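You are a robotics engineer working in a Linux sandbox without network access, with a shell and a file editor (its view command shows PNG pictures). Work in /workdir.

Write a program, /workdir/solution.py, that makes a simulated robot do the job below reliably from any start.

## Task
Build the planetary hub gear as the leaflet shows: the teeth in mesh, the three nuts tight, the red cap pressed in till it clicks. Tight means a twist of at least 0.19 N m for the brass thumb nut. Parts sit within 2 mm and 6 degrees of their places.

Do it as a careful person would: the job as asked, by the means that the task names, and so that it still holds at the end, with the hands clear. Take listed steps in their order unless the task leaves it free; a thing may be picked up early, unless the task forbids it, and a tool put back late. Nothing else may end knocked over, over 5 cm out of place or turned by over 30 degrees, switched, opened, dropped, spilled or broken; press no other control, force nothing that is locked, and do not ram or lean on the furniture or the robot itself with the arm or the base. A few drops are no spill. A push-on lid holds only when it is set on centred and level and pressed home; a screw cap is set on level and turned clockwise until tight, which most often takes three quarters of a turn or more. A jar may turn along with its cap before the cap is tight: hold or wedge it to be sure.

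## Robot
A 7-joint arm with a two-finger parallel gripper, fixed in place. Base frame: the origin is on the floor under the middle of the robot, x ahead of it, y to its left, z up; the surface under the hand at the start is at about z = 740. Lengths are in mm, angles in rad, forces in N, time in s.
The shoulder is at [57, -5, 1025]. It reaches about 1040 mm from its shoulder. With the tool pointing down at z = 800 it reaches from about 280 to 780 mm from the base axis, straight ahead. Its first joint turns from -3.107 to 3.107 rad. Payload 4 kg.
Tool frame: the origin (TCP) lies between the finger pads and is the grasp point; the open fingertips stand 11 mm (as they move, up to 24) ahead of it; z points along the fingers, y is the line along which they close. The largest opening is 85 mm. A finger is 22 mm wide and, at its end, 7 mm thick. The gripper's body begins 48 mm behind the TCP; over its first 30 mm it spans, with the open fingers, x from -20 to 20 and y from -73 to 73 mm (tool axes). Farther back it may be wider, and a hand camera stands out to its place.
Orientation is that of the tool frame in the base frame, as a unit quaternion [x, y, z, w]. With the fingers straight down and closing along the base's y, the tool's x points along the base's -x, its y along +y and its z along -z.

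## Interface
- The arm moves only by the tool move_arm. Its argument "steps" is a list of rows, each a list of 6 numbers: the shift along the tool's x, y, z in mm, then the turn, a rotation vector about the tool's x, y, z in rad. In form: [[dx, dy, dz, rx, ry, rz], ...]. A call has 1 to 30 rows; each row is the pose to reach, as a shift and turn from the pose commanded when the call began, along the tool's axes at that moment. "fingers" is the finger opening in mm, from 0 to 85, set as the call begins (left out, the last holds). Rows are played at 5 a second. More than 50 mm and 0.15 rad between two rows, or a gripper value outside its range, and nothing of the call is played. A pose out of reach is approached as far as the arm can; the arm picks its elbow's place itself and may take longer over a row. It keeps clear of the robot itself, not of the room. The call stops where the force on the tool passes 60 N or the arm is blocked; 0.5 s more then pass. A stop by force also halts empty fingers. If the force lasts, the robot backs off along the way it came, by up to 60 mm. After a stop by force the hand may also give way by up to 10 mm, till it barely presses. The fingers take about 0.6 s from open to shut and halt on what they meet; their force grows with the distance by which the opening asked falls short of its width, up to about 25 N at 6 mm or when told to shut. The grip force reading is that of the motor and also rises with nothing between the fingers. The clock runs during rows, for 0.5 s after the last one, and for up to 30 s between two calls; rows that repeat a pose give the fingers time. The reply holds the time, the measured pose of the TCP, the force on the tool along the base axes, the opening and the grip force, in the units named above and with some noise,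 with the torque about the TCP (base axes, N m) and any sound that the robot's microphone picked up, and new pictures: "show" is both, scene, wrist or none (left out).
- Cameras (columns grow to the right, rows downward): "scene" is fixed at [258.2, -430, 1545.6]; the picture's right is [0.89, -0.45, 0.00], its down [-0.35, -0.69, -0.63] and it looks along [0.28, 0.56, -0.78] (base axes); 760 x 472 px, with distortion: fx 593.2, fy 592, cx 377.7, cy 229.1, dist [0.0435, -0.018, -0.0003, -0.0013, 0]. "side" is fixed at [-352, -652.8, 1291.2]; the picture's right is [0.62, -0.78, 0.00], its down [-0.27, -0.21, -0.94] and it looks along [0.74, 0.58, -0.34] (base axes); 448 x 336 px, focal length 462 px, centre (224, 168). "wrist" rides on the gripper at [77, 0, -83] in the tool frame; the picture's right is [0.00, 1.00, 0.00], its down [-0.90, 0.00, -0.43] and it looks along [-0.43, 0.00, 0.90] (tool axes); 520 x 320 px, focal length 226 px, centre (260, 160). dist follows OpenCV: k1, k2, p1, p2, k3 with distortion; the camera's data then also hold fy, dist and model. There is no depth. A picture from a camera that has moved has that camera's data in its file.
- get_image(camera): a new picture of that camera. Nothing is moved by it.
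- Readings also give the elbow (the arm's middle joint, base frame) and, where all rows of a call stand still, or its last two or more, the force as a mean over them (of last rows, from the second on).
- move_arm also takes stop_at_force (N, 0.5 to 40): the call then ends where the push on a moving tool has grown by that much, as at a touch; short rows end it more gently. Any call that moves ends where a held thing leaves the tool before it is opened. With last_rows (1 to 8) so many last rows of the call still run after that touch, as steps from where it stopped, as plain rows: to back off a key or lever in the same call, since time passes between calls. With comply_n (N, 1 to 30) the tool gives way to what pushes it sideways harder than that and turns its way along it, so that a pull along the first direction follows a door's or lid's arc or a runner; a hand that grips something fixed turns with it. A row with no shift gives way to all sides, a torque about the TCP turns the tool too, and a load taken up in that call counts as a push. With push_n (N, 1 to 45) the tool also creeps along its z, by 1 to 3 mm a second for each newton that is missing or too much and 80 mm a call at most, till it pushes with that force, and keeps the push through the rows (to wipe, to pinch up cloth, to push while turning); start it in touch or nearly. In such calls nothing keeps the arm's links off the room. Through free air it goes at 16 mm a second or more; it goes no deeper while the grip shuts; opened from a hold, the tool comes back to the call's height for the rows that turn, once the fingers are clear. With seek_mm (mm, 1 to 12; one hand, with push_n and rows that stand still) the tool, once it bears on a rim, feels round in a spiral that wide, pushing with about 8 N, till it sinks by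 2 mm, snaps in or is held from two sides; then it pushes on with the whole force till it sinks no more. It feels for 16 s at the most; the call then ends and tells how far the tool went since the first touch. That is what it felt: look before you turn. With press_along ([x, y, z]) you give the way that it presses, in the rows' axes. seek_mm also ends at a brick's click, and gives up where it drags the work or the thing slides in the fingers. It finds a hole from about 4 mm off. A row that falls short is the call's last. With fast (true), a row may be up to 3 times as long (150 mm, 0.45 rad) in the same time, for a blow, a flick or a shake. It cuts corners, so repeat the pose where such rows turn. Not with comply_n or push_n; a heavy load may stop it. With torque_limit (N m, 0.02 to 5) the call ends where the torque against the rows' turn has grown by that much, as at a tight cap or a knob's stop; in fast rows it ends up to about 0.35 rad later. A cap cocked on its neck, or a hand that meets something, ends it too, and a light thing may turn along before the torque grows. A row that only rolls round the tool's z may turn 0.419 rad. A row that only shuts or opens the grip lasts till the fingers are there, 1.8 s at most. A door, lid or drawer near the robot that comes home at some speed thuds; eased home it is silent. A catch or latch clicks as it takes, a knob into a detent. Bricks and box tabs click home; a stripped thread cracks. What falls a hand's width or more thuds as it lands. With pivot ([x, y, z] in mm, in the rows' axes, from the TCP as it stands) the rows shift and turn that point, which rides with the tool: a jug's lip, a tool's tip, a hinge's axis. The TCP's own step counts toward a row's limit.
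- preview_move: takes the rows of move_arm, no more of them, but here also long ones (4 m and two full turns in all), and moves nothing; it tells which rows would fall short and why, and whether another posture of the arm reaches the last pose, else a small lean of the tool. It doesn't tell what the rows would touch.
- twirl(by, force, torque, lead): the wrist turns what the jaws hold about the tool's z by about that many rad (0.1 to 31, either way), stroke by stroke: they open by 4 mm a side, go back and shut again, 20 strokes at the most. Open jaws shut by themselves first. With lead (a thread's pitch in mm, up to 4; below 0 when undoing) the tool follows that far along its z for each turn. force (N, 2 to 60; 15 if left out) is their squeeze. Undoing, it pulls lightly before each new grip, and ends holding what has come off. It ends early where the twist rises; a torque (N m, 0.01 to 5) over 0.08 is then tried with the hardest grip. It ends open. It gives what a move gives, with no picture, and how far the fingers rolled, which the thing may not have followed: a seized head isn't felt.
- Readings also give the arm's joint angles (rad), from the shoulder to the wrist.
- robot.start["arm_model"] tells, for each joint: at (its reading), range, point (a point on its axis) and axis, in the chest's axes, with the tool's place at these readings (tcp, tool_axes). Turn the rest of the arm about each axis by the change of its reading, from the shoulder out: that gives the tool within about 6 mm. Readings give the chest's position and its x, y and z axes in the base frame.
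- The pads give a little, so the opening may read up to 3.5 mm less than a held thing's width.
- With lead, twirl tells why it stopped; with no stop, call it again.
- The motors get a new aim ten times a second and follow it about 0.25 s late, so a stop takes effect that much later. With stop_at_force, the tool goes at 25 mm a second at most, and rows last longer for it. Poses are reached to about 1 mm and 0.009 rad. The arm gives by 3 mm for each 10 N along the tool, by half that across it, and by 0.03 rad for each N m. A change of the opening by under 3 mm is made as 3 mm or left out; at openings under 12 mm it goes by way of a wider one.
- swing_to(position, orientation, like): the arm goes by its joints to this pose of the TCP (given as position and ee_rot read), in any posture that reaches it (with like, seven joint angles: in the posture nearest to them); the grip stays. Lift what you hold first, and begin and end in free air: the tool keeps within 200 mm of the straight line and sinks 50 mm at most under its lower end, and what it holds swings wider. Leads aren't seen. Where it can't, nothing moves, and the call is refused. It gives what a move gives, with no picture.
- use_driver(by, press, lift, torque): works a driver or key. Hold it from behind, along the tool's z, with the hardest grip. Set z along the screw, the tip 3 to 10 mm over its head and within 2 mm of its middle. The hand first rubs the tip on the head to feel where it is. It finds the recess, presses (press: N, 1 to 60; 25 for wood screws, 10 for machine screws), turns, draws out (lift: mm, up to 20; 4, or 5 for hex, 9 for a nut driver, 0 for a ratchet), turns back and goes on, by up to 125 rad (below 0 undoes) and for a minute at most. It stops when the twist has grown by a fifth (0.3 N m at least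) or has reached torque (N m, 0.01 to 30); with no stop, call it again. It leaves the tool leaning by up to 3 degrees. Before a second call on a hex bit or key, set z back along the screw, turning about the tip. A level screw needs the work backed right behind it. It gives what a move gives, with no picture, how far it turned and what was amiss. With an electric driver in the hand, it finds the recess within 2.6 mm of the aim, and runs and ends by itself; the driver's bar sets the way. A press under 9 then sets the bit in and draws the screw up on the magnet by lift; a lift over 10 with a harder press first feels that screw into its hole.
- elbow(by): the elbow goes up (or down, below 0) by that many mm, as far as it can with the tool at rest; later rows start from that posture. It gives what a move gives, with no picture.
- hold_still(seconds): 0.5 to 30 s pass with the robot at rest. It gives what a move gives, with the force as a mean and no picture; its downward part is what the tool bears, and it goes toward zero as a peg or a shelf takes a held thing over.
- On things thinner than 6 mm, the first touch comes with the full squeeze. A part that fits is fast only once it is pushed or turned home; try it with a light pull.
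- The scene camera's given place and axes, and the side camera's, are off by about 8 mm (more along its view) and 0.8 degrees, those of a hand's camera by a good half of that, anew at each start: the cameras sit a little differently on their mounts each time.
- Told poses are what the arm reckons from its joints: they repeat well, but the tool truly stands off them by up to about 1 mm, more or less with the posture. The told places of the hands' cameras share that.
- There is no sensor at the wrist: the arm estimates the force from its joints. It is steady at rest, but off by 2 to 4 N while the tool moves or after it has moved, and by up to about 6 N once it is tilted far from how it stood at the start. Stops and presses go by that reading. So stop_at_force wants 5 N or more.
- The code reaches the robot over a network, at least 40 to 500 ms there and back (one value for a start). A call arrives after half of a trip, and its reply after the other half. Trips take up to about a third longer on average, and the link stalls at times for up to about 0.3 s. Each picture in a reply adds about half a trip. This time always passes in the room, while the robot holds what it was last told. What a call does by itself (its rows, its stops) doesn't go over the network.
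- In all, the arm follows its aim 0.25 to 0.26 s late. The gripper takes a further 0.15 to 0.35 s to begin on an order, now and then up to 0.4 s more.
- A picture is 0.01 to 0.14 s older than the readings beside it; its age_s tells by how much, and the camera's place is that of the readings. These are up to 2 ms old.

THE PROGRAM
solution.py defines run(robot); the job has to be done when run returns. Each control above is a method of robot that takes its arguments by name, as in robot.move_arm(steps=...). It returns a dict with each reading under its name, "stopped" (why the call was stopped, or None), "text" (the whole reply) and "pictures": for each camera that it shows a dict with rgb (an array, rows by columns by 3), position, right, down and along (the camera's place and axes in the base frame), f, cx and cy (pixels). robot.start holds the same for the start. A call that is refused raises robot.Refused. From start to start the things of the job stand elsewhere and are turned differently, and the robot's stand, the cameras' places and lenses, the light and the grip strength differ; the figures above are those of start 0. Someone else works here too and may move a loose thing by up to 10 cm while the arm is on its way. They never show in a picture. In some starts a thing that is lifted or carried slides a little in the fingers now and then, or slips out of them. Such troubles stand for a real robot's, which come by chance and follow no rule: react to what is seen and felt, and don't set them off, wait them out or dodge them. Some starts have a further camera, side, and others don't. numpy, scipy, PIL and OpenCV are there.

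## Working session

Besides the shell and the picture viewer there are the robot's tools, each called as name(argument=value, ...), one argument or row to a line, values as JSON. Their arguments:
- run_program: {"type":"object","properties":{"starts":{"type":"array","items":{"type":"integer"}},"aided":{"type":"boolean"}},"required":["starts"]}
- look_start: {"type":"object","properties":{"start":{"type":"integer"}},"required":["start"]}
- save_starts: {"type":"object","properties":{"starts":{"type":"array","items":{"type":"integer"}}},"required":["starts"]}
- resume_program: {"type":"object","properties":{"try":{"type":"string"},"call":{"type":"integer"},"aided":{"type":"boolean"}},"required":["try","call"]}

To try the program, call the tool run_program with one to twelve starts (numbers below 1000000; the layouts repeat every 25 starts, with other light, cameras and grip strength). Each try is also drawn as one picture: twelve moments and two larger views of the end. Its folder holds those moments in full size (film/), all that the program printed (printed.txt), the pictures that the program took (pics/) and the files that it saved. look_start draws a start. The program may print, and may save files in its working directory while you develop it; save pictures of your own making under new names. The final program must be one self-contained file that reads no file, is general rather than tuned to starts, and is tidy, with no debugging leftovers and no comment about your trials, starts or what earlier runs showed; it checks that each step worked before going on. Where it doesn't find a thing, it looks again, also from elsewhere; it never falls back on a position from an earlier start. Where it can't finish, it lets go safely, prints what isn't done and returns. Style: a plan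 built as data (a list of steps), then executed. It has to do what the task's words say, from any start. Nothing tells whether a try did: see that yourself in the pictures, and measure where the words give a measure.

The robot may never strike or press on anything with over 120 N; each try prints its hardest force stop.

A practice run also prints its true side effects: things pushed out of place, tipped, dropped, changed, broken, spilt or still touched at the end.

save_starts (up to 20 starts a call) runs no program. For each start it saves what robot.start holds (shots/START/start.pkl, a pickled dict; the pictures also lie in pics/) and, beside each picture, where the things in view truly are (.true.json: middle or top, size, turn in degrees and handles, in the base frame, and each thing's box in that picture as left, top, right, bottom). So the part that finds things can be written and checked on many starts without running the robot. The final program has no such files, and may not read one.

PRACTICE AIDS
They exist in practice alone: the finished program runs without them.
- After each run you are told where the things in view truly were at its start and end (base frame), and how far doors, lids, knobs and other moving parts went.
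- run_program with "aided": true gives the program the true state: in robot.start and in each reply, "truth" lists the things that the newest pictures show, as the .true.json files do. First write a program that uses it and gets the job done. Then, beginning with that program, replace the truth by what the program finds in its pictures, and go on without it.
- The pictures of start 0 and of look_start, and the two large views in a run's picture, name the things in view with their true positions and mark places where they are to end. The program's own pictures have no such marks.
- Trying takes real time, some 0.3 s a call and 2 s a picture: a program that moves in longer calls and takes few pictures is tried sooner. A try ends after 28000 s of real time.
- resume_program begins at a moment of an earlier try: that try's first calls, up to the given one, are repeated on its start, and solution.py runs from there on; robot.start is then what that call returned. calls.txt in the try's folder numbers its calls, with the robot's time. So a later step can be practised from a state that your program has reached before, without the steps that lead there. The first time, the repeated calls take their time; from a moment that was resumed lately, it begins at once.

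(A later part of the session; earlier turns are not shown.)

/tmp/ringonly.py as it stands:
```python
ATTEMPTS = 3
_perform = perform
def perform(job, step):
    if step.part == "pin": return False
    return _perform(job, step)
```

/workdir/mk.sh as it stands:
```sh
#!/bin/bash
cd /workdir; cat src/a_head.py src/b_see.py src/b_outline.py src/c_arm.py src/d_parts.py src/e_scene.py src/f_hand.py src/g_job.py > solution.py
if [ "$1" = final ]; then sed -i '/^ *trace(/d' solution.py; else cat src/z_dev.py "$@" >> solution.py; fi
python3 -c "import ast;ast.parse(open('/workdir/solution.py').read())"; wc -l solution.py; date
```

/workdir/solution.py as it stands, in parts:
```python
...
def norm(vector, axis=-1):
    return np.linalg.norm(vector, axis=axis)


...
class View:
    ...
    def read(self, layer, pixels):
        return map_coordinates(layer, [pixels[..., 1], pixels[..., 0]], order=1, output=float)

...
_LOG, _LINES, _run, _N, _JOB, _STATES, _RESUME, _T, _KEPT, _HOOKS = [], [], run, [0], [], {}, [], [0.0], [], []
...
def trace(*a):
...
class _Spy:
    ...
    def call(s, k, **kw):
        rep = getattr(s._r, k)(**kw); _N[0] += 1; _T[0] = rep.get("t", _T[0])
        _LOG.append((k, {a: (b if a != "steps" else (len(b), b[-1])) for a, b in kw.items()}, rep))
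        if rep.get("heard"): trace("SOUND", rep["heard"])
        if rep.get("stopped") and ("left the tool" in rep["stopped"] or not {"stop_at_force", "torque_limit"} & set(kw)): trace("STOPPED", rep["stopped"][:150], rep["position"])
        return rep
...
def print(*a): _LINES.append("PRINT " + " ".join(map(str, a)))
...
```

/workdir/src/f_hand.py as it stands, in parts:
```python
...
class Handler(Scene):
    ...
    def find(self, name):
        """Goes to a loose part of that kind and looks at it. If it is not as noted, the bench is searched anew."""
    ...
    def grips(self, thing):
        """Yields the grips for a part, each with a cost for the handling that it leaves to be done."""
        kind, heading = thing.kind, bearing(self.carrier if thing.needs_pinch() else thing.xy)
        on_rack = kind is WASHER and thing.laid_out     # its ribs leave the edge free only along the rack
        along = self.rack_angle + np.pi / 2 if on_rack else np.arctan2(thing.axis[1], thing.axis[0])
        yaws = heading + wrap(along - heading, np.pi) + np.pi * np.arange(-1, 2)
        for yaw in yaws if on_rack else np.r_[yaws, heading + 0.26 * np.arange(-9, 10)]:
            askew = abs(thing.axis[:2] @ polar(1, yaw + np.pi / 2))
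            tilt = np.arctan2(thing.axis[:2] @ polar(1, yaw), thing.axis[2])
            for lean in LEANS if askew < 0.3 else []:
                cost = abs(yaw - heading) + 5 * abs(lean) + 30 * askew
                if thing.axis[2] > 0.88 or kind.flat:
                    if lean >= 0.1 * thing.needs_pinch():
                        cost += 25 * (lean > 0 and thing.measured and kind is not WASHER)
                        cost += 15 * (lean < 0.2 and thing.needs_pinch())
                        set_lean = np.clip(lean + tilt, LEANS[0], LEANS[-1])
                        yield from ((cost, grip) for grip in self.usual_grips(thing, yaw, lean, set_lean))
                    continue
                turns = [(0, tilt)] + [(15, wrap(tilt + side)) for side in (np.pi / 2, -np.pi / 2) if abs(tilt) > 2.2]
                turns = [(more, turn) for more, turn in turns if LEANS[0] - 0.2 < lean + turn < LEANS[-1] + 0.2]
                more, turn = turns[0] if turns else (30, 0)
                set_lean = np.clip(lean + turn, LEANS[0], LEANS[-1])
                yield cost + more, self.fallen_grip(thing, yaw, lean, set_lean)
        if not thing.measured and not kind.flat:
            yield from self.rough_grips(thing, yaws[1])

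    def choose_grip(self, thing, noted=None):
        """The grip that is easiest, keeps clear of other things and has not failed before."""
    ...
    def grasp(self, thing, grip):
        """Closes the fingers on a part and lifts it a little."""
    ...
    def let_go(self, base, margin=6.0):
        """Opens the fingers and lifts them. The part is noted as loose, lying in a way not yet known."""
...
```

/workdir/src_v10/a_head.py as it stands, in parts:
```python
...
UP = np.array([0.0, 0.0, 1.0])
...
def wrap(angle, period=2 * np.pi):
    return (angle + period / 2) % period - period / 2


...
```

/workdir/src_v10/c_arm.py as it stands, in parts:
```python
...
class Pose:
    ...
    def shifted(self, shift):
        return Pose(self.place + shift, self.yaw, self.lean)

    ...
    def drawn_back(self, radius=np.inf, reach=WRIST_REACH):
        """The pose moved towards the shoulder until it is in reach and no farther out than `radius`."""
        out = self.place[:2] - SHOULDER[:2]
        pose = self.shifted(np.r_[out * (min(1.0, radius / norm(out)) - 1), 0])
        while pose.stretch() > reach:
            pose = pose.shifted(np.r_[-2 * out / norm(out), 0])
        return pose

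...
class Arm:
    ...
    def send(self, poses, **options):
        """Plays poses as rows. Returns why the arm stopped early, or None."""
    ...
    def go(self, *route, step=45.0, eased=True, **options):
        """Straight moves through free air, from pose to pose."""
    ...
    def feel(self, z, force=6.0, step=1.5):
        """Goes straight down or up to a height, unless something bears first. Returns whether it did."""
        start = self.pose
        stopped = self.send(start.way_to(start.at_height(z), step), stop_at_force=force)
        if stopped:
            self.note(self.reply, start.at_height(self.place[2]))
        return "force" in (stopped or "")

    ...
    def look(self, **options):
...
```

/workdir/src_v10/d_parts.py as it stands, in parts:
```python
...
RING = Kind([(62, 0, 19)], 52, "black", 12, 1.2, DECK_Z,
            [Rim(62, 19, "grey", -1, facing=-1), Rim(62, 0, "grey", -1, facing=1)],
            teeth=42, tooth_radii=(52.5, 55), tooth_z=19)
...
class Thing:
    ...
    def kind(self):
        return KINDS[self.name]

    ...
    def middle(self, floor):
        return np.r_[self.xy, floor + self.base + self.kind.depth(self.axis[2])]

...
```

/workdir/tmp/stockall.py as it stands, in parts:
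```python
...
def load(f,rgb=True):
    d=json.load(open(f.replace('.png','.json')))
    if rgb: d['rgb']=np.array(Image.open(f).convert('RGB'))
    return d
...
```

```bash
cd /workdir; sed -n 1,31p solution.py | grep -n "_Z\|_R"; python3 - <<'E'
import glob,re
for f in sorted(glob.glob('runs/0[23]*/trace.txt')):
    L=open(f).read().split('\n')
    out=[]
    for l in L:
        if 'lowered ring' in l: out.append('low '+l.split()[3])
        elif 'grip ring' in l: out.append('grip lean'+l.split()[-2])
        elif 'put down ring' in l: out.append('put '+l.split('] ')[-1].split()[0])
        elif 'seat ring' in l: out.append('seat'+l.split('ring 0')[1][:14])
        elif 'TROUBLE' in l and 'ring' in l: out.append('TROUBLE')
    if out: print(f.split('/')[1],' | '.join(out)[:200])
E
cat > /tmp/sag.py <<'E'
def _sag(s, k, kw):
    job = _JOB[0] if _JOB else None
    if job and job.held and k == "move_arm" and "show" not in kw:
        rep = s.call(k, **kw, show="wrist")
        t = [x for x in rep.get("truth", []) if "ring" in x["name"]]
        if t:
            ax = Rotation.from_quat(rep["ee_rot"]).as_matrix()
            trace("SAG", t[0].get("tilt"), t[0]["centre"], (np.array(rep["position"]) + ax @ job.held.middle).round(1), round(job.held.grip.pose.lean, 2), rep["finger_gap"])
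        return rep
_HOOKS.append(_sag)
E
./mk.sh /tmp/ringonly.py /tmp/sag.py
```

```text
20:DECK_Z, DECK_R = 12.2, 63.9
21:FLOOR_Z = 15.0
22:HOLE_CIRCLE, HOLE_R = 33.75, 5.05
23:STUD_CIRCLE, STUD_Z, STUD_R = 37.0, 56.0, 2.05
24:PILLAR_Z, PILLAR_R = 43.0, 6.5
25:POST_Z, POST_R = 39.0, 3.65
020_start25 grip lean0.0 | low 1.73 | seat [0.91 0.  ] 0
020_start26 grip lean0.3 | put 0.5 | grip lean0.0 | grip lean0.0 | grip lean0.0 | seat [-0.49 -0.36]
020_start27 grip lean0.15 | put 0.2 | grip lean0.0 | low 2.34 | seat [ 0.54 -0.08]
020_start29 grip lean0.3 | put 0.1 | grip lean0.0 | grip lean0.0 | grip lean0.0 | grip lean0.0 | low 1.5 | seat [-0.56  0.06]
020_start30 grip lean0.0 | low 1.9 | seat [ 1.08 -0.21]
020_start33 grip lean0.0 | low 2.04 | seat [-0.47  0.34]
020_start34 grip lean0.0 | low 1.91 | seat [ 0.96 -0.79]
020_start37 grip lean0.3 | put 0.0 | grip lean0.0 | grip lean0.0 | grip lean0.0 | low 1.64 | seat [1.36 0.61] 0
020_start39 grip lean0.0 | low 1.65 | seat [ 1.08 -0.41]
020_start40 grip lean0.15 | put -0.1 | grip lean0.0 | low 2.49 | seat [-0.57  0.08]
020_start43 grip lean0.0 | grip lean0.0 | grip lean0.0 | put 0.2 | grip lean0.0 | low 1.89 | seat [-0.18  0.49]
020_start44 grip lean0.0 | low 1.93 | seat [ 1.23 -0.33]
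021_start50 grip lean0.0 | low 1.66 | seat [1.48 0.21] 0
021_start51 grip lean0.3 | grip lean0.0 | put -0.3 | grip lean0.0 | grip lean0.0 | put 0.2 | grip lean0.0 | low 1.63 | seat [ 0.24 -0.65]
021_start52 grip lean0.15 | put 0.0 | grip lean0.0 | low 2.37 | seat [ 0.03 -0.04]
021_start53 grip lean0.0 | low 1.57 | seat [-0.44 -0.35]
021_start54 grip lean0.3 | put 0.1 | grip lean0.0 | low 1.36 | seat [ 1.3  -0.05]
021_start55 grip lean0.0 | low 3.0 | low 1.81 | seat [1.16 0.28] 0
021_start56 grip lean0.0 | TROUBLE | grip lean0.15 | put 0.3 | grip lean0.0 | low 5.83 | low 2.04 | seat [-0.55  0.13]
021_start57 grip lean0.45 | put 0.2 | grip lean0.0 | low 2.0 | seat [-0.18  0.51]
021_start58 grip lean0.0 | low 1.44 | seat [ 0.62 -0.28]
021_start59 grip lean0.0 | low 1.71 | seat [-0.03 -0.06]
021_start60 grip lean0.15 | put -0.1 | grip lean0.0 | low 2.5 | low 1.96 | seat [1.12 0.45] 0
021_start68 grip lean0.0 | grip lean0.0 | low 1.84 | seat [-0.11 -0.73]
023_start76 grip lean0.3 | put 0.4 | grip lean0.0 | low 1.64 | seat [0.13 0.05] 0
023_start77 TROUBLE | grip lean0.3 | put 0.1 | grip lean0.0 | low 1.95 | seat [ 0.78 -0.32]
023_start78 grip lean0.0 | low 2.79 | low 1.97 | seat [-0.32  0.56]
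023_start79 grip lean0.3 | put 0.9 | grip lean0.0 | low 1.73 | seat [0.59 0.05] 0
023_start81 grip lean0.0 | low 1.85 | seat [-0.01 -0.16]
023_start82 grip lean0.45 | put -0.3 | grip lean0.0 | low 1.43 | seat [-0.32 -0.05]
023_start86 grip lean0.3 | put -0.2 | grip lean0.0 | low 2.1 | seat [ 0.65 -0.47]
023_start87 grip lean0.3 | grip lean0.0 | put -4.6 | grip lean0.0 | low 2.04 | seat [-0.13  0.06]
023_start88 grip lean0.6 | put -0.1 | grip lean0.0 | low 2.32 | seat [0.22 0.52] 0
023_start90 grip lean0.15 | put 0.5 | grip lean0.0 | low 2.27 | seat [1.94 0.18] 0 | TROUBLE | seat [ 2.91 -0.75] | seat [ 2.52 -0.05] | seat [ 3.   -0.74] | TROUBLE | seat [ 1.7  -0.13] | seat [2.38 0.06] 1 | se
023_start91 grip lean0.0 | low 2.0 | seat [-0.47 -0.18]
023_start93 grip lean0.0 | low 1.84 | seat [1.21 0.77] 0
024_start100 grip lean0.0 | low 1.8 | seat [1.51 0.64] 0
024_start101 grip lean0.3 | put 0.4 | grip lean0.0 | low 1.8 | seat [-0.47 -0.03]
024_start103 grip lean0.0 | low 1.88 | seat [1.27 0.57] 0 | TROUBLE | seat [1.63 1.65] 0 | seat [1.84 0.97] 0 | seat [1.75 1.64] 0 | grip lean0.0 | put -0.2 | grip lean0.0 | low 1.43 | seat [0.83 0.47] 0
024_start104 grip lean0.3 | put 0.7 | grip lean0.0 | low 1.85 | seat [-0.26  0.05]
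024_start105 grip lean0.0 | low 1.2 | seat [-0.25  0.04]
024_start108 grip lean0.15 | put -0.1 | grip lean0.0 | low 1.75 | seat [0.34 0.29] 0
024_start109 grip lean0.0 | low 2.55 | low 2.38 | seat [3.84 0.42] 0 | seat [3.81 0.76] 0 | seat [ 3.1  -0.14] | TROUBLE | seat [3.87 0.46] 0 | seat [3.95 0.75] 1 | seat [ 3.31 -0.  ] | grip lean0.15 | put 3.1 | g
024_start112 grip lean0.3 | put 0.2 | grip lean0.0 | low 2.39 | seat [-0.01  0.41]
024_start114 grip lean0.0 | low 1.44 | seat [ 1.09 -0.28]
024_start115 grip lean0.15 | put -0.4 | grip lean0.0 | low 2.02 | seat [-0.5  -0.28]
024_start117 grip lean0.15 | put 0.4 | grip lean0.0 | low 2.34 | seat [-2.63 -2.15] | seat [-1.92 -1.57] | seat [-2.54 -2.23] | TROUBLE | seat [-2.61 -2.14] | seat [-1.93 -1.55] | seat [-2.53 -2.22] | grip lean0.6
024_start119 grip lean0.0 | low 1.83 | seat [1.58 0.32] 0
026_start103 grip lean0.0 | low 2.5 | low 2.07 | seat [ 0.24 -0.45]
026_start109 grip lean0.0 | low 1.21 | seat [ 1.18 -1.16]
026_start117 grip lean0.15 | TROUBLE | grip lean0.6 | put 0.2 | grip lean0.0 | low 1.33 | seat [0.73 0.19] 0
026_start81 grip lean0.0 | low 1.6 | seat [0.05 0.23] 0
026_start88 grip lean0.6 | TROUBLE | grip lean0.9 | put 0.1 | grip lean0.0 | low 2.3 | seat [1.22 1.32] 0
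026_start90 grip lean0.15 | put 0.1 | grip lean0.0 | low 2.13 | seat [ 1.11 -0.48]
026_start91 grip lean0.0 | low 1.65 | seat [-0.15  0.29]
026_start93 grip lean0.0 | low 1.75 | seat [0.58 0.47] 0
027_start125 grip lean0.0 | low 1.4 | seat [0.59 0.54] 0
027_start126 grip lean0.3 | TROUBLE | grip lean0.45 | put 0.5 | grip lean0.0 | low 1.94 | seat [ 0.64 -0.93]
027_start127 grip lean0.15 | put 0.2 | grip lean0.0 | low 2.36 | seat [0.45 0.16] 0
027_start128 grip lean0.0 | low 0.65 | seat [1.1  0.31] 0
027_start129 grip lean0.3 | put 1.0 | grip lean0.0 | low 1.55 | seat [ 0.87 -0.18]
027_start130 grip lean0.0 | low 1.14 | seat [ 1.74 -0.08]
027_start131 grip lean0.0 | low 1.57 | seat [ 0.79 -0.3 ]
027_start132 grip lean0.45 | put -0.2 | grip lean0.0 | low 2.05 | seat [0.01 0.36] 0
027_start133 grip lean0.0 | low 1.84 | seat [0.58 0.85] 0
027_start134 grip lean0.0 | low 1.0 | seat [ 0.01 -0.74]
027_start135 grip lean0.15 | put -0.2 | grip lean0.0 | low 2.25 | seat [ 0.8  -0.59]
027_start136 grip lean0.3 | put -0.0 | grip lean0.0 | low 2.52 | low 2.36 | seat [ 0.44 -0.25]
028_start137 grip lean0.3 | put -0.3 | grip lean0.0 | low 2.09 | seat [ 0.2  -0.53]
028_start138 grip lean0.6 | put 0.0 | grip lean0.0 | low 1.25 | seat [1.3  1.17] 0
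028_start139 grip lean0.0 | low 1.93 | seat [0.39 0.34] 0
028_start140 grip lean0.15 | put 0.5 | grip lean0.0 | low 2.35 | seat [-0.13 -0.5 ]
028_start141 grip lean0.0 | low 1.73 | seat [ 0.13 -0.51]
028_start142 grip lean0.15 | put -0.2 | grip lean0.0 | low 1.64 | seat [0.71 0.91] 0
028_start143 grip lean0.0 | low 1.75 | seat [0.67 0.69] 0
028_start144 grip lean0.0 | grip lean0.0 | low 3.5 | low 2.59 | seat [-0.36  0.47]
028_start150 grip lean0.0 | low 0.2 | seat [ 0.28 -0.35]
028_start151 grip lean0.3 | put -0.4 | grip lean0.0 | low 2.13 | seat [0.08 0.39] 0
028_start152 grip lean0.15 | put 0.2 | grip lean0.0 | low 1.93 | seat [ 0.92 -0.95]
028_start153 grip lean0.0 | low 2.45 | seat [3.94 3.09] 0 | seat [0.33 0.16] 0
029_start154 grip lean0.3 | put 0.3 | grip lean0.0 | low 1.63 | seat [ 1.19 -0.09]
029_start155 grip lean0.0 | low 1.7 | seat [1.26 0.04] 0
029_start156 grip lean0.0 | low 2.18 | seat [ 1.11 -0.28]
029_start157 grip lean0.45 | put 0.3 | grip lean0.0 | low 1.34 | seat [ 0.55 -0.9 ]
029_start158 grip lean0.0 | low 2.24 | seat [-0.56 -0.23]
029_start159 grip lean0.0 | low 1.16 | seat [-0.09 -0.66]
029_start160 grip lean0.15 | put 0.2 | grip lean0.0 | low 1.43 | seat [1.1  0.13] 0
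029_start161 grip lean0.3 | put 0.3 | grip lean0.0 | low 2.26 | seat [ 0.29 -0.52]
029_start162 grip lean0.3 | put 9.2 | grip lean0.0 | low 1.39 | seat [0.03 0.54] 0
029_start163 grip lean0.6 | put 0.9 | grip lean0.0 | low 2.11 | seat [1.01 0.34] 0
029_start164 grip lean0.0 | low 0.88 | seat [ 0.52 -0.  ]
029_start165 grip lean0.15 | put -0.0 | grip lean0.0 | low 2.07 | seat [-0.18 -0.21]
030_start166 grip lean0.0 | TROUBLE | grip lean0.0 | low 2.24 | seat [-0.26  0.04]
030_start167 grip lean0.15 | put 0.5 | grip lean0.0 | low 2.52 | low 2.84 | seat [-0.17  1.96] | TROUBLE | seat [0.09 3.31] 0 | seat [0.35 2.46] 0 | seat [0.02 3.56] 0 | grip lean0.75 | put -1.7 | grip lean0.0 | l
030_start168 grip lean0.0 | low 1.5 | seat [1.43 1.  ] 0
030_start169 grip lean0.0 | TROUBLE | grip lean0.15 | put 0.5 | grip lean0.0 | low 1.62 | seat [ 1.27 -0.16]
030_start175 grip lean0.0 | low 1.92 | seat [0.44 0.6 ] 0
030_start176 grip lean0.3 | put -0.1 | grip lean0.0 | grip lean0.0 | grip lean0.0 | low 1.53 | seat [-0.32  0.08]
030_start177 grip lean0.15 | put 0.2 | grip lean0.0 | low 1.94 | seat [ 1.05 -0.75]
030_start178 grip lean0.0 | low 1.98 | seat [3.48 3.08] 0 | seat [ 0.53 -0.06]
030_start179 grip lean0.3 | put 1.0 | grip lean0.0 | low 1.92 | seat [-0.06 -0.16]
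030_start180 grip lean0.0 | low 0.73 | seat [1.28 0.29] 0
035_start186 grip lean0.3 | put 4.9 | grip lean0.0 | low 1.32 | seat [ 0.03 -0.71]
035_start300 grip lean0.0 | low 2.17 | seat [2.   0.11] 0 | seat [1.68 0.12] 0
035_start302 grip lean0.15 | put -0.4 | grip lean0.0 | low 2.0 | seat [ 0.72 -0.13]
035_start308 grip lean0.0 | low 3.04 | low 2.21 | seat [0.03 0.16] 0
038_start404 grip lean0.3 | put 7.4 | grip lean0.0 | put 4.6 | grip lean0.0 | put -0.3 | grip lean0.0 | low 7.19 | low 6.7 | low 5.73 | low 5.24 | seat [-0.06  0.46]
038_start414 grip lean0.0 | low 1.7 | seat [0.03 0.23] 0
038_start418 grip lean0.0 | low 1.35 | seat [0.76 0.17] 0
038_start422 grip lean0.45 | put 8.6 | grip lean0.0 | put -0.8 | grip lean0.0 | low 1.52 | seat [0.33 0.44] 0
039_start404 grip lean0.3 | put 0.0 | grip lean0.0 | low 2.47 | seat [-0.28 -0.59]
039_start414 grip lean0.0 | low 2.18 | seat [ 1.96 -0.44] | seat [ 1.33 -0.4 ]
039_start418 grip lean0.0 | low 2.66 | low 0.35 | seat [5.09 2.57] 0 | seat [2.52 1.13] 0 | seat [-1.42  0.6 ] | TROUBLE | seat [5.15 2.63] 0 | seat [2.33 1.17] 0 | seat [-1.49  0.79] | grip lean0.75 | put -3.1 | 
039_start422 grip lean0.45 | put 13.4 | grip lean0.0
2050 solution.py
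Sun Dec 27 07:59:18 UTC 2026
```

run_program(
  starts=[422,423,407,418],
  aided=true,
)

```text
start 422: the program ran to its end; ended at 152 s after 73 calls; force stops 0; side effects: none; picture: runs/040_start422/film.png
truly, at the start (base frame, mm): planet carrier middle [600.0, 337.0, 768.0], turned -90.0 degrees; black ring gear middle [700.0, 508.0, 749.0], turned -80.0 degrees; planet pin middle [416.0, 482.0, 766.0], turned -65.0 degrees; planet gear middle [374.0, 205.0, 752.0], turned -33.0 degrees; planet pin middle [435.0, 442.0, 766.0], turned -65.0 degrees; planet gear middle [594.0, 208.0, 752.0], turned -15.0 degrees; planet pin middle [454.0, 403.0, 766.0], turned -65.0 degrees; planet gear middle [452.0, 125.0, 752.0], turned -108.0 degrees; bronze thrust washer middle [525.0, 186.0, 756.0], turned -90.0 degrees; bronze thrust washer middle [525.0, 140.0, 756.0], turned -90.0 degrees; bronze thrust washer middle [525.0, 94.0, 756.0], turned -90.0 degrees; bronze thrust washer middle [525.0, 48.0, 756.0], turned -90.0 degrees; sun gear middle [888.0, 17.0, 752.0], turned 26.0 degrees; blue carrier cover middle [540.0, 668.0, 749.0], turned -30.0 degrees; brass thumb nut middle [663.0, -17.0, 751.0], turned -23.0 degrees; brass thumb nut middle [449.0, 283.0, 751.0], turned -132.0 degrees
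truly, at the end (base frame, mm): planet carrier middle [600.0, 337.0, 768.0], turned -90.0 degrees; black ring gear middle [338.0, 349.0, 760.0], turned -70.0 degrees; planet pin middle [265.0, 281.0, 766.0], turned 1.0 degrees; planet gear middle [374.0, 205.0, 752.0], turned -33.0 degrees; planet pin middle [309.0, 283.0, 766.0], turned 1.0 degrees; planet gear middle [594.0, 208.0, 752.0], turned -15.0 degrees; planet pin middle [354.0, 284.0, 766.0], turned 0.0 degrees; planet gear middle [452.0, 125.0, 752.0], turned -108.0 degrees; bronze thrust washer middle [525.0, 186.0, 756.0], turned -90.0 degrees; bronze thrust washer middle [525.0, 140.0, 756.0], turned -90.0 degrees; bronze thrust washer middle [525.0, 94.0, 756.0], turned -90.0 degrees; bronze thrust washer middle [525.0, 48.0, 756.0], turned -90.0 degrees; sun gear middle [888.0, 17.0, 752.0], turned 26.0 degrees; blue carrier cover middle [540.0, 668.0, 749.0], turned -30.0 degrees; brass thumb nut middle [663.0, -17.0, 751.0], turned -23.0 degrees; brass thumb nut middle [449.0, 283.0, 751.0], turned -132.0 degrees
['[48] STEP lay the ring gear on the carrier t 105.4 cpu 5.9'] 3 troubles PRINT Not done: lay the ring gear on the carrier; stand pin 1 in its hole; stand

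start 423: the program ran to its end; ended at 169 s after 81 calls; force stops 0; side effects: none; picture: runs/040_start423/film.png
truly, at the start (base frame, mm): planet carrier middle [591.0, 322.0, 768.0], turned -86.0 degrees; black ring gear middle [718.0, 511.0, 749.0], turned -73.0 degrees; planet pin middle [394.0, 408.0, 766.0], turned -90.0 degrees; planet gear middle [769.0, 304.0, 752.0], turned -142.0 degrees; planet pin middle [394.0, 364.0, 766.0], turned -90.0 degrees; planet gear middle [579.0, 446.0, 752.0], turned -179.0 degrees; planet pin middle [394.0, 320.0, 766.0], turned -90.0 degrees; planet gear middle [455.0, 260.0, 752.0], turned -92.0 degrees; bronze thrust washer middle [475.0, 177.0, 756.0], turned -71.0 degrees; bronze thrust washer middle [490.0, 134.0, 756.0], turned -71.0 degrees; bronze thrust washer middle [505.0, 90.0, 756.0], turned -71.0 degrees; bronze thrust washer middle [520.0, 47.0, 756.0], turned -71.0 degrees; sun gear middle [739.0, 46.0, 752.0], turned -82.0 degrees; blue carrier cover middle [603.0, 712.0, 749.0], turned 140.0 degrees; brass thumb nut middle [632.0, -21.0, 751.0], turned 54.0 degrees; brass thumb nut middle [775.0, 239.0, 751.0], turned -108.0 degrees
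truly, at the end (base frame, mm): planet carrier middle [592.0, 322.0, 768.0], turned -85.0 degrees; black ring gear middle [591.0, 322.0, 761.0], turned -137.0 degrees; planet pin middle [394.0, 408.0, 766.0], turned -90.0 degrees; planet gear middle [769.0, 304.0, 752.0], turned -142.0 degrees; planet pin middle [394.0, 364.0, 766.0], turned -90.0 degrees; planet gear middle [579.0, 446.0, 752.0], turned -179.0 degrees; planet pin middle [394.0, 320.0, 766.0], turned -90.0 degrees; planet gear middle [455.0, 260.0, 752.0], turned -92.0 degrees; bronze thrust washer middle [475.0, 177.0, 756.0], turned -71.0 degrees; bronze thrust washer middle [490.0, 134.0, 756.0], turned -71.0 degrees; bronze thrust washer middle [505.0, 90.0, 756.0], turned -71.0 degrees; bronze thrust washer middle [520.0, 47.0, 756.0], turned -71.0 degrees; sun gear middle [739.0, 46.0, 752.0], turned -82.0 degrees; blue carrier cover middle [603.0, 712.0, 749.0], turned 140.0 degrees; brass thumb nut middle [632.0, -21.0, 751.0], turned 54.0 degrees; brass thumb nut middle [775.0, 239.0, 751.0], turned -108.0 degrees
['[38] STEP lay the ring gear on the carrier t 69.6 cpu 5.9'] 0 troubles PRINT Not done: stand pin 1 in its hole; stand pin 2 in its hole; stand pin 3 in

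start 407: the program ran to its end; ended at 202 s after 109 calls; force stops 0; side effects: none; picture: runs/040_start407/film.png
truly, at the start (base frame, mm): planet carrier middle [663.0, 339.0, 768.0], turned -90.0 degrees; black ring gear middle [730.0, 518.0, 749.0], turned 105.0 degrees; planet pin middle [540.0, 562.0, 766.0], turned -78.0 degrees; planet gear middle [672.0, 1.0, 752.0], turned -81.0 degrees; planet pin middle [550.0, 519.0, 766.0], turned -78.0 degrees; planet gear middle [791.0, 173.0, 752.0], turned 29.0 degrees; planet pin middle [559.0, 476.0, 766.0], turned -78.0 degrees; planet gear middle [683.0, 220.0, 752.0], turned 80.0 degrees; bronze thrust washer middle [554.0, 211.0, 756.0], turned -90.0 degrees; bronze thrust washer middle [554.0, 165.0, 756.0], turned -90.0 degrees; bronze thrust washer middle [554.0, 119.0, 756.0], turned -90.0 degrees; bronze thrust washer middle [554.0, 73.0, 756.0], turned -90.0 degrees; sun gear middle [784.0, 2.0, 752.0], turned -135.0 degrees; blue carrier cover middle [554.0, 684.0, 749.0], turned 66.0 degrees; brass thumb nut middle [472.0, 359.0, 751.0], turned -175.0 degrees; brass thumb nut middle [526.0, 396.0, 751.0], turned -55.0 degrees
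truly, at the end (base frame, mm): planet carrier middle [643.0, 328.0, 768.0], turned -92.0 degrees; black ring gear middle [644.0, 328.0, 761.0], turned 30.0 degrees; planet pin middle [540.0, 562.0, 766.0], turned -78.0 degrees; planet gear middle [672.0, 1.0, 752.0], turned -81.0 degrees; planet pin middle [550.0, 519.0, 766.0], turned -78.0 degrees; planet gear middle [791.0, 173.0, 752.0], turned 29.0 degrees; planet pin middle [559.0, 476.0, 766.0], turned -78.0 degrees; planet gear middle [683.0, 220.0, 752.0], turned 80.0 degrees; bronze thrust washer middle [554.0, 211.0, 756.0], turned -90.0 degrees; bronze thrust washer middle [554.0, 165.0, 756.0], turned -90.0 degrees; bronze thrust washer middle [554.0, 119.0, 756.0], turned -90.0 degrees; bronze thrust washer middle [554.0, 73.0, 756.0], turned -90.0 degrees; sun gear middle [784.0, 2.0, 752.0], turned -135.0 degrees; blue carrier cover middle [554.0, 684.0, 749.0], turned 66.0 degrees; brass thumb nut middle [472.0, 359.0, 751.0], turned -175.0 degrees; brass thumb nut middle [526.0, 396.0, 751.0], turned -55.0 degrees
['[46] STEP lay the ring gear on the carrier t 87.6 cpu 6.1'] 0 troubles PRINT Not done: stand pin 1 in its hole; stand pin 2 in its hole; stand pin 3 in

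start 418: the program ran to its end; ended at 151 s after 72 calls; force stops 0; side effects: none; picture: runs/040_start418/film.png
truly, at the start (base frame, mm): planet carrier middle [690.0, 292.0, 768.0], turned 98.0 degrees; black ring gear middle [657.0, 450.0, 749.0], turned -90.0 degrees; planet pin middle [484.0, 428.0, 766.0], turned -109.0 degrees; planet gear middle [535.0, -158.0, 752.0], turned 60.0 degrees; planet pin middle [469.0, 386.0, 766.0], turned -109.0 degrees; planet gear middle [605.0, 170.0, 752.0], turned 91.0 degrees; planet pin middle [455.0, 345.0, 766.0], turned -109.0 degrees; planet gear middle [727.0, -113.0, 752.0], turned -140.0 degrees; bronze thrust washer middle [525.0, 218.0, 756.0], turned -86.0 degrees; bronze thrust washer middle [528.0, 172.0, 756.0], turned -86.0 degrees; bronze thrust washer middle [531.0, 126.0, 756.0], turned -86.0 degrees; bronze thrust washer middle [534.0, 80.0, 756.0], turned -86.0 degrees; sun gear middle [382.0, 137.0, 752.0], turned 166.0 degrees; blue carrier cover middle [799.0, 584.0, 749.0], turned 98.0 degrees; brass thumb nut middle [457.0, -21.0, 751.0], turned -18.0 degrees; brass thumb nut middle [606.0, -20.0, 751.0], turned -175.0 degrees
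truly, at the end (base frame, mm): planet carrier middle [664.0, 280.0, 768.0], turned 102.0 degrees; black ring gear middle [664.0, 281.0, 761.0], turned -10.0 degrees; planet pin middle [484.0, 428.0, 766.0], turned -109.0 degrees; planet gear middle [535.0, -158.0, 752.0], turned 60.0 degrees; planet pin middle [469.0, 386.0, 766.0], turned -109.0 degrees; planet gear middle [605.0, 170.0, 752.0], turned 91.0 degrees; planet pin middle [455.0, 345.0, 766.0], turned -109.0 degrees; planet gear middle [727.0, -113.0, 752.0], turned -140.0 degrees; bronze thrust washer middle [525.0, 218.0, 756.0], turned -86.0 degrees; bronze thrust washer middle [528.0, 172.0, 756.0], turned -86.0 degrees; bronze thrust washer middle [531.0, 126.0, 756.0], turned -86.0 degrees; bronze thrust washer middle [534.0, 80.0, 756.0], turned -86.0 degrees; sun gear middle [382.0, 137.0, 752.0], turned 166.0 degrees; blue carrier cover middle [799.0, 584.0, 749.0], turned 98.0 degrees; brass thumb nut middle [457.0, -21.0, 751.0], turned -18.0 degrees; brass thumb nut middle [606.0, -20.0, 751.0], turned -175.0 degrees
['[46] STEP lay the ring gear on the carrier t 92.3 cpu 5.7'] 0 troubles PRINT Not done: stand pin 1 in its hole; stand pin 2 in its hole; stand pin 3 in
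```

```bash
cd /workdir; for s in 422 423 407 418; do echo == $s; grep -h "SAG\|grip ring\|TROUBLE\|lowered\|put down\|seat" runs/040_start$s/trace.txt | cut -c1-160; done; python3 - <<'E'
import pickle
L=pickle.load(open('/workdir/runs/040_start422/log.pkl','rb'))
print([t for k,kw,r in L if r for t in r.get('truth',[]) if 'ring' in t['name']][-1])
E
grep -h "grip ring" runs/0[23]*/trace.txt | awk '{print $(NF-1)}' | sort | uniq -c
```

```text
== 422
[44] grip ring [ -1.22 -55.26  20.03] 12.9 21.0 [-0.2, 1.9, 0.5] 0.0 0.45 0.45
[45] SAG 8 [701.0, 507.0, 758.0] [701.2 508.3 766.4] 0.45 13.3
[46] SAG 0 [667.0, 503.0, 749.0] [624.6 503.2 781.4] 0.45 0.0
[46] TROUBLE a move ended early (stopped in row 6: the held thing left the tool; the commanded pose is now the measured one)
[47] SAG 0 [667.0, 503.0, 749.0] [624.4 503.  801.3] 0.45 0.0
[48] SAG 0 [667.0, 503.0, 749.0] [624.3 502.9 801.2] 0.45 0.0
[60] grip ring [ -2.27 -55.56  18.02] 12.6 20.7 [1.8, 1.0, -0.4] -0.0 0.3 0.3
[61] SAG 9 [671.0, 505.0, 760.0] [667.9 503.3 768.9] 0.3 13.7
[62] SAG 12 [356.0, 376.0, 762.0] [355.  379.1 783.2] 0.3 11.1
[63] SAG 11 [331.0, 347.0, 761.0] [330.5 350.2 782.8] 0.3 11.1
[64] SAG 12 [332.0, 349.0, 762.0] [333.9 352.7 775.2] 0.3 11.1
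[65] SAG 12 [332.0, 350.0, 762.0] [334.3 353.2 774.9] 0.3 11.1
[65] TROUBLE something is in the hand's way
[66] SAG 12 [330.0, 347.0, 762.0] [329.9 349.9 782.8] 0.3 11.1
[67] SAG 12 [331.0, 347.0, 762.0] [330.  350.2 783.2] 0.3 11.5
[68] SAG 10 [338.0, 349.0, 760.0] [330.7 350.4 811.2] 0.3 0.0
[68] TROUBLE a move ended early (stopped in row 4: the held thing left the tool; the commanded pose is now the measured one)
[69] SAG 10 [338.0, 349.0, 760.0] [329.7 349.8 829.8] 0.3 0.0
[70] SAG 10 [338.0, 349.0, 760.0] [329.8 349.8 829.9] 0.3 0.0
== 423
[44] grip ring [ -1.67 -55.74  19.05] 12.8 24.5 [0.2, 0.4, 1.6] 0.0 0.45 0.45
[45] SAG 0 [719.0, 512.0, 768.0] [718.8 511.9 767.4] 0.45 12.8
[46] SAG 0 [372.0, 550.0, 782.0] [371.2 550.3 782.1] 0.45 12.8
[47] SAG 0 [371.0, 550.0, 763.0] [369.8 550.  763.3] 0.45 12.8
[48] SAG 0 [371.0, 550.0, 750.0] [370.1 549.9 749.5] 0.45 12.8
[48] put down ring [370. 550.] 0.0 0.0 0.45 True
[49] SAG 0 [371.0, 550.0, 749.0] [370.1 550.  749.6] 0.45 18.3
[56] grip ring [  0.04 -56.29  15.55] 12.5 24.8 [1.5, 1.2, 0.7] -0.0 0.0 0.0
[57] SAG 1 [371.0, 549.0, 766.0] [370.2 550.  767. ] 0.0 12.5
[58] SAG 2 [546.0, 401.0, 812.0] [543.3 402.8 815.6] 0.0 11.6
[59] SAG 2 [546.0, 401.0, 811.0] [543.4 402.8 815.2] 0.0 11.6
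[61] SAG 2 [593.0, 320.0, 774.0] [590.3 322.  778.2] 0.0 11.6
[62] SAG 1 [593.0, 321.0, 764.0] [591.1 322.5 766.8] 0.0 11.6
[62] lowered ring 4.71 [ 0.26 -0.03] [0.3, 0.7, -0.6]
[63] SAG 0 [591.0, 322.0, 761.0] [588.6 323.5 763.8] 0.0 11.6
[64] SAG 0 [591.0, 322.0, 762.0] [588.3 323.7 763.5] 0.0 11.6
[65] SAG 0 [591.0, 322.0, 762.0] [588.3 323.7 763.6] 0.0 11.6
[65] lowered ring 1.73 [-1.04  0.67] [3.0, -2.7, 5.0]
[66] SAG 0 [591.0, 321.0, 761.0] [588.2 323.  764.1] 0.0 18.3
[71] seat ring 0 [-0.57  0.15] 0.69 0.9
== 407
[77] grip ring [ -1.77 -56.48  18.84] 12.0 23.9 [0.6, -0.4, 0.3] -0.0 0.3 0.3
[78] SAG 1 [652.0, 508.0, 766.0] [651.9 507.5 766.8] 0.3 12.3
[79] SAG 1 [410.0, 470.0, 781.0] [410.3 469.5 782. ] 0.3 12.3
[80] SAG 1 [410.0, 470.0, 762.0] [409.9 469.8 763.4] 0.3 12.3
[81] SAG 0 [410.0, 471.0, 750.0] [409.8 470.3 750.3] 0.3 12.0
[81] put down ring [410. 470.] 0.2 0.0 0.3 True
[82] SAG 0 [410.0, 471.0, 749.0] [409.9 470.2 749.5] 0.3 17.9
[89] grip ring [ -0.77 -55.74  15.2 ] 12.0 24.0 [-0.6, 0.1, 1.0] -0.0 0.0 0.0
[90] SAG 1 [409.0, 471.0, 766.0] [409.4 470.2 767.4] 0.0 12.3
[91] SAG 1 [613.0, 418.0, 815.0] [612.8 417.3 816.8] 0.0 12.3
[92] SAG 1 [613.0, 417.0, 815.0] [612.5 417.  816.2] 0.0 12.3
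[94] SAG 1 [645.0, 329.0, 778.0] [644.1 328.2 779.6] 0.0 12.3
[95] SAG 1 [644.0, 328.0, 763.0] [643.4 328.  764. ] 0.0 12.3
[95] lowered ring 2.19 [-0.21 -0.2 ] [-0.3, -0.5, -2.4]
[96] SAG 0 [644.0, 328.0, 761.0] [643.6 328.1 764. ] 0.0 17.9
[99] seat ring 0 [ 1.13 -0.57] 0.47 0.8
== 418
[52] grip ring [  1.45 -55.88  16.12] 12.2 22.1 [-1.0, -0.9, -0.2] -1.3 0.0 0.0
[53] SAG 1 [660.0, 449.0, 767.0] [659.6 449.4 768.8] 0.0 12.2
[54] SAG 2 [573.0, 267.0, 814.0] [573.2 266.1 816. ] 0.0 12.2
[55] SAG 2 [573.0, 267.0, 814.0] [573.3 266.2 815.8] 0.0 12.2
[57] SAG 1 [665.0, 282.0, 779.0] [664.6 280.7 780.2] 0.0 12.2
[58] SAG 1 [664.0, 281.0, 762.0] [664.  280.  763.5] 0.0 12.2
[58] lowered ring 0.94 [-0.69 -0.1 ] [-1.8, -1.6, 1.7]
[59] SAG 0 [664.0, 281.0, 761.0] [664.1 279.9 763.6] 0.0 18.0
[62] seat ring 0 [1.05 0.98] 0.53 0.81
{'name': 'black ring gear', 'centre': [338.0, 349.0, 760.0], 'size': [123.0, 124.0, 19.0], 'yaw': -70.0, 'tilt': 10, 'foot_top_z': [737.0, 782.0]}
    147 0.0
     23 0.15
     26 0.3
      9 0.45
      6 0.6
      2 0.75
      1 0.9
```

```bash
cd /workdir; sed -n '/^def tooth_phase/,/^def bench_colour/p' solution.py; cat > /tmp/phase.py <<'E'
import pickle,glob,re,numpy as np
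from scipy.spatial.transform import Rotation as R
rows=[]
for f in sorted(glob.glob('runs/0[234]*/log.pkl')):
    try: L=pickle.load(open(f,'rb'))
    except Exception as e: continue
    last=None; m=None
    for i,(k,kw,rep) in enumerate(L):
        if k!='trace': last=rep; continue
        if ' measure ring' in kw:
            v=[float(x) for x in re.findall(r'-?\d+\.?\d*',kw.split('ring')[1])]; m=v if v[5]>0.6 else None
        if 'LOCATE ring' in kw: m=None
        if ' grip ring' in kw and m:
            lean=float(kw.split()[-2]); A=R.from_quat(last['ee_rot']).as_matrix(); p=np.array(last['position'])
            c=np.array(m[:2]); y=A[:2,1]/np.linalg.norm(A[:2,1]); fw=A[:2,0]/np.linalg.norm(A[:2,0])
            side=np.sign((p[:2]-c)@y); out=side*y; a=np.arctan2(out[1],out[0])
            P=2*np.pi/42; d=(m[2]-a+P/2)%P-P/2
            tang=np.array([-out[1],out[0]]); x=52*d*np.sign(tang@fw)
            nxt=[r for kk,_,r in L[i+1:i+8] if kk!='trace'][:3]
            put=[t for kk,t,_ in L[i+1:i+40] if kk=='trace' and ('put down ring' in t or 'TROUBLE' in t or 'lowered ring' in t)][:1]
            rows.append((lean,round(x,1),last['finger_gap'],last['gripper_force'],[r['finger_gap'] for r in nxt],round(p[2],1),f.split('/')[1],put[0][5:60] if put else ''))
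for r in sorted(rows):
    if r[0]>0: print(*r)
E
python3 /tmp/phase.py
```

```text
def tooth_phase(view, centre, z, radii, teeth):
    """The angle of a bright tooth, and how clearly the pattern of that many teeth shows (0 to 1)."""
    count = teeth * 12
    angles = np.arange(count) * 2 * np.pi / count
    pixels = view.project(np.array([circle(centre, r, z, count) for r in np.linspace(*radii, 4)]))
    seen = view.shows(pixels).all(0)
    levels = view.read(view.layer("grey"), pixels).mean(0)
    trend = gaussian_filter1d(levels * seen, 8, mode="wrap") / (gaussian_filter1d(seen * 1.0, 8, mode="wrap") + 1e-6)
    ripple = (levels - trend) * seen
    wave = (ripple * np.exp(1j * teeth * angles)).sum()
    return np.angle(wave) / teeth, abs(wave) / (np.sqrt((ripple ** 2).sum() * seen.sum() / 2) + 1e-6)


def bench_colour(views):
0.15 -3.7 12.7 23.9 [12.7, 12.7, 12.7] 767.0 030_start167 put down ring [470. 470.] 0.5 0.0 0.15 True
0.15 -3.7 12.8 32.7 [12.8, 12.8, 12.8] 766.2 028_start142 put down ring [470. 470.] -0.2 0.0 0.15 True
0.15 -3.7 12.8 36.7 [12.8, 12.8, 12.8] 765.4 024_start117 put down ring [470. 470.] 0.4 0.0 0.15 True
0.15 -3.0 0.0 29.8 [24.0, 24.0, 24.0] 765.1 026_start117 TROUBLE the fingers missed the ring
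0.15 -2.6 12.4 31.5 [12.4, 12.4, 12.4] 766.9 020_start40 put down ring [330. 350.] -0.1 0.0 0.15 True
0.15 -2.5 12.3 30.4 [12.3, 12.3, 12.3] 766.8 029_start165 put down ring [330. 350.] -0.0 0.0 0.15 True
0.15 -2.5 12.8 29.6 [12.8, 12.8, 12.8] 765.8 026_start90 put down ring [330. 350.] 0.1 0.0 0.15 True
0.15 -2.5 12.8 29.9 [12.8, 12.8, 12.8] 766.3 023_start90 put down ring [330. 350.] 0.5 0.0 0.15 True
0.15 -1.9 12.5 37.1 [12.5, 12.5, 12.5] 766.1 028_start140 put down ring [330. 350.] 0.5 0.0 0.15 True
0.15 -1.6 12.4 21.7 [12.7, 12.7, 12.7] 767.4 024_start115 put down ring [330. 350.] -0.4 0.0 0.15 True
0.15 0.6 11.5 30.7 [11.5, 11.5, 11.5] 766.4 029_start160 put down ring [370. 490.] 0.2 0.0 0.15 True
0.15 0.9 11.5 34.3 [11.5, 11.5, 11.5] 766.9 027_start135 put down ring [370. 490.] -0.2 0.0 0.15 True
0.15 1.3 11.6 36.9 [11.6, 11.6, 11.6] 767.0 021_start60 put down ring [370. 490.] -0.1 0.0 0.15 True
0.15 2.4 12.4 42.5 [12.0, 12.0, 12.0] 766.9 024_start108 put down ring [310. 310.] -0.1 0.0 0.15 True
0.15 3.0 12.2 24.0 [12.2, 12.2, 12.2] 765.8 030_start177 put down ring [630. 250.] 0.2 0.0 0.15 True
0.15 3.2 12.5 25.8 [12.5, 12.5, 12.5] 765.9 027_start127 put down ring [630. 250.] 0.2 0.0 0.15 True
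0.15 3.2 12.5 37.4 [12.5, 12.5, 12.5] 767.7 021_start52 put down ring [630. 250.] 0.0 0.0 0.15 True
0.15 3.3 11.7 41.0 [11.7, 11.7, 11.7] 767.6 035_start302 put down ring [630. 250.] -0.4 0.0 0.15 True
0.15 3.3 12.4 35.5 [12.4, 12.4, 12.4] 766.7 020_start27 put down ring [630. 250.] 0.2 0.0 0.15 True
0.15 3.6 12.8 29.7 [12.8, 12.8, 12.8] 766.6 030_start169 put down ring [410. 330.] 0.5 0.0 0.15 True
0.15 3.7 12.4 30.1 [12.4, 12.4, 12.4] 766.1 028_start152 put down ring [630. 250.] 0.2 0.0 0.15 True
0.15 3.8 12.7 36.3 [12.7, 12.7, 12.7] 766.7 021_start56 put down ring [470. 470.] 0.3 0.0 0.15 True
0.3 -0.3 12.0 23.9 [12.3, 12.3, 12.3] 768.0 040_start407 put down ring [410. 470.] 0.2 0.0 0.3 True
0.3 0.2 11.9 41.1 [11.9, 11.9, 11.9] 766.9 023_start77 put down ring [450. 490.] 0.1 0.0 0.3 True
0.3 0.5 11.5 37.8 [11.5, 11.5, 11.5] 768.5 027_start136 put down ring [370. 270.] -0.0 0.0 0.3 True
0.3 0.6 11.6 34.3 [11.6, 11.6, 11.6] 767.6 029_start161 put down ring [370. 270.] 0.3 0.0 0.3 True
0.3 0.7 11.6 37.8 [11.6, 11.6, 11.6] 768.3 035_start186 put down ring [370. 270.] 4.9 0.0 0.3 True
0.3 0.7 11.6 42.8 [11.6, 11.6, 11.6] 767.1 023_start86 put down ring [370. 270.] -0.2 0.0 0.3 True
0.3 1.0 12.3 21.7 [12.3, 12.8, 12.3] 768.3 029_start162 put down ring [430. 510.] 9.2 0.0 0.3 True
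0.3 1.0 12.4 43.4 [11.9, 11.9, 25.7] 767.8 021_start51 TROUBLE a move ended early (stopped in row 1: the held 
0.3 1.1 12.3 28.3 [12.3, 12.3, 12.3] 767.8 028_start151 put down ring [430. 370.] -0.4 0.0 0.3 True
0.3 1.1 12.4 31.1 [12.0, 12.4, 12.4] 767.4 020_start37 put down ring [430. 510.] 0.0 0.0 0.3 True
0.3 1.1 12.6 21.6 [12.6, 12.6, 12.6] 767.3 020_start26 put down ring [430. 370.] 0.5 0.0 0.3 True
0.3 1.2 12.4 20.8 [12.4, 12.4, 12.4] 767.3 024_start112 put down ring [430. 510.] 0.2 0.0 0.3 True
0.3 1.2 12.4 42.7 [12.4, 0.0, 0.0] 767.6 023_start87 TROUBLE a move ended early (stopped in row 9: the held 
0.3 1.2 12.5 28.5 [12.5, 12.5, 12.5] 767.7 023_start76 put down ring [430. 370.] 0.4 0.0 0.3 True
0.3 1.3 12.4 39.4 [11.9, 11.9, 11.9] 768.2 030_start176 put down ring [430. 370.] -0.1 0.0 0.3 True
0.3 1.3 12.4 42.9 [12.0, 12.0, 12.0] 766.9 024_start101 put down ring [430. 370.] 0.4 0.0 0.3 True
0.3 1.3 12.5 21.8 [12.5, 12.5, 12.5] 767.4 028_start137 put down ring [430. 510.] -0.3 0.0 0.3 True
0.3 1.4 0.0 21.4 [24.1, 24.1, 24.1] 766.9 027_start126 TROUBLE the fingers missed the ring
0.3 2.0 12.5 37.7 [12.5, 12.5, 12.5] 767.1 030_start179 put down ring [430. 330.] 1.0 0.0 0.3 True
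0.3 2.0 12.5 43.5 [12.5, 12.5, 12.2] 767.3 038_start404 put down ring [430. 330.] 7.4 0.0 0.3 True
0.3 2.1 12.2 20.8 [12.2, 12.2, 12.2] 767.9 023_start79 put down ring [410. 370.] 0.9 0.0 0.3 True
0.3 2.1 12.2 25.1 [12.2, 12.2, 12.2] 767.3 027_start129 put down ring [410. 370.] 1.0 0.0 0.3 True
0.3 2.1 12.3 24.9 [12.3, 12.3, 12.3] 768.2 021_start54 put down ring [410. 370.] 0.1 0.0 0.3 True
0.3 2.2 12.5 41.6 [12.5, 12.5, 12.5] 767.8 024_start104 put down ring [430. 330.] 0.7 0.0 0.3 True
0.3 2.2 12.5 43.8 [12.5, 12.5, 12.5] 766.9 039_start404 put down ring [430. 330.] 0.0 0.0 0.3 True
0.3 2.7 12.4 34.7 [12.4, 12.4, 12.4] 767.2 029_start154 put down ring [430. 330.] 0.3 0.0 0.3 True
0.3 2.7 12.6 20.7 [13.7, 11.1, 11.1] 767.6 040_start422 TROUBLE something is in the hand's way
0.3 2.8 12.3 37.4 [12.3, 12.3, 12.3] 767.9 020_start29 put down ring [410. 370.] 0.1 0.0 0.3 True
0.45 -3.3 12.8 24.5 [12.8, 12.8, 12.8] 767.5 040_start423 put down ring [370. 550.] 0.0 0.0 0.45 True
0.45 -3.0 12.6 25.9 [12.6, 12.9, 12.9] 767.2 027_start126 put down ring [430. 390.] 0.5 0.0 0.45 True
0.45 -2.8 12.9 21.0 [13.7, 13.7, 13.3] 768.1 039_start422 put down ring [330. 350.] 13.4 0.0 0.45 True
0.45 -2.6 12.9 21.0 [13.3, 0.0, 0.0] 768.2 040_start422 TROUBLE a move ended early (stopped in row 6: the held 
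0.45 -2.5 12.9 21.3 [13.7, 13.7, 13.3] 768.2 038_start422 put down ring [330. 350.] 8.6 0.0 0.45 True
0.45 0.5 12.0 42.6 [12.0, 12.0, 12.0] 768.0 029_start157 put down ring [410. 470.] 0.3 0.0 0.45 True
0.45 0.8 12.0 21.5 [12.3, 12.3, 12.3] 768.2 027_start132 put down ring [410. 470.] -0.2 0.0 0.45 True
0.45 0.8 12.1 31.8 [12.1, 12.1, 12.1] 768.6 023_start82 put down ring [410. 470.] -0.3 0.0 0.45 True
0.45 0.8 12.5 24.6 [12.5, 12.8, 12.8] 768.0 021_start57 put down ring [410. 470.] 0.2 0.0 0.45 True
0.6 -3.5 12.8 24.4 [12.8, 12.8, 12.8] 767.8 023_start88 put down ring [570. 370.] -0.1 0.0 0.6 True
0.6 -3.4 0.0 19.5 [24.0, 24.0, 24.0] 767.5 026_start88 TROUBLE the fingers missed the ring
0.6 -3.3 12.9 30.9 [12.5, 12.9, 12.9] 768.7 028_start138 put down ring [570. 370.] 0.0 0.0 0.6 True
0.6 -3.1 12.8 25.5 [12.4, 12.8, 12.8] 767.6 029_start163 put down ring [570. 370.] 0.9 0.0 0.6 True
0.6 0.7 12.4 36.7 [12.4, 12.4, 12.4] 766.5 026_start117 put down ring [470. 470.] 0.2 0.0 0.6 True
0.9 3.1 13.5 23.6 [13.5, 14.0, 14.0] 764.6 026_start88 put down ring [570. 370.] 0.1 0.8 0.9 True
```

```bash
cd /workdir; python3 - <<'E'
p='src/f_hand.py'; s=open(p).read()
a="""        for yaw in yaws if on_rack else np.r_[yaws, heading + 0.26 * np.arange(-9, 10)]:
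"""
b="""        for yaw in yaws if on_rack else np.r_[yaws, heading + 0.26 * np.arange(-9, 10)]:
            if kind is RING and thing.measured:     # it holds best with a tooth in the middle of the inner finger
                yaw += wrap(thing.turn + np.pi / 2 - yaw, 2 * np.pi / kind.teeth)
"""
assert a in s; open(p,'w').write(s.replace(a,b))
E
cat > /tmp/exp.py <<'E'
ATTEMPTS = 1
_perform = perform
def perform(job, step):
    if step.part == "carrier": return _perform(job, step)
    arm = job.arm
    _grips = job.grips
    for lean in (0.45, 0.3, 0.6, 0.0):
        for off in (0, 1.3, -1.3, 2.6, -2.6, 3.9):
            try:
                job.__dict__.pop("grips", None); job.doubted = []
                thing = job.find("ring")
                if not thing.measured: trace("EXP unmeasured"); return False
                turn = thing.turn; thing.turn += off / 52
                job.grips = lambda t: [(c, g) for c, g in _grips(t) if abs(g.pose.lean - lean) < 0.01]
                try: grip = job.choose_grip(thing)
                except Trouble: break
                job.grasp(thing, grip)
                g0 = arm.gap
                arm.go(arm.pose.shifted(45 * UP).drawn_back(), step=22.0)
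                arm.send([arm.pose] * 5); arm.look()
                t = [x for x in arm.reply.get("truth", []) if "ring" in x["name"]][0]
                side = -np.sign(job.held.middle[1])
                trace("EXP lean", lean, "x", -off * side, "gap", g0, arm.gap, "force", arm.reply["gripper_force"], "tilt", t.get("tilt"), "low", round((arm.place + arm.axes @ job.held.middle)[2] - t["centre"][2], 1))
                arm.go(grip.pose.shifted(22 * UP), step=22.0); arm.feel(grip.pose.place[2], 12.0, 3.0)
                th = job.let_go(0.0); th.axis = UP
            except Trouble as e:
                trace("EXP lean", lean, off, "TROUBLE", e)
                if job.held:
                    th = job.let_go(0.0); th.axis = UP
    return False
E
./mk.sh /tmp/exp.py
```

```text
2067 solution.py
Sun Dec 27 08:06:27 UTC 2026
```

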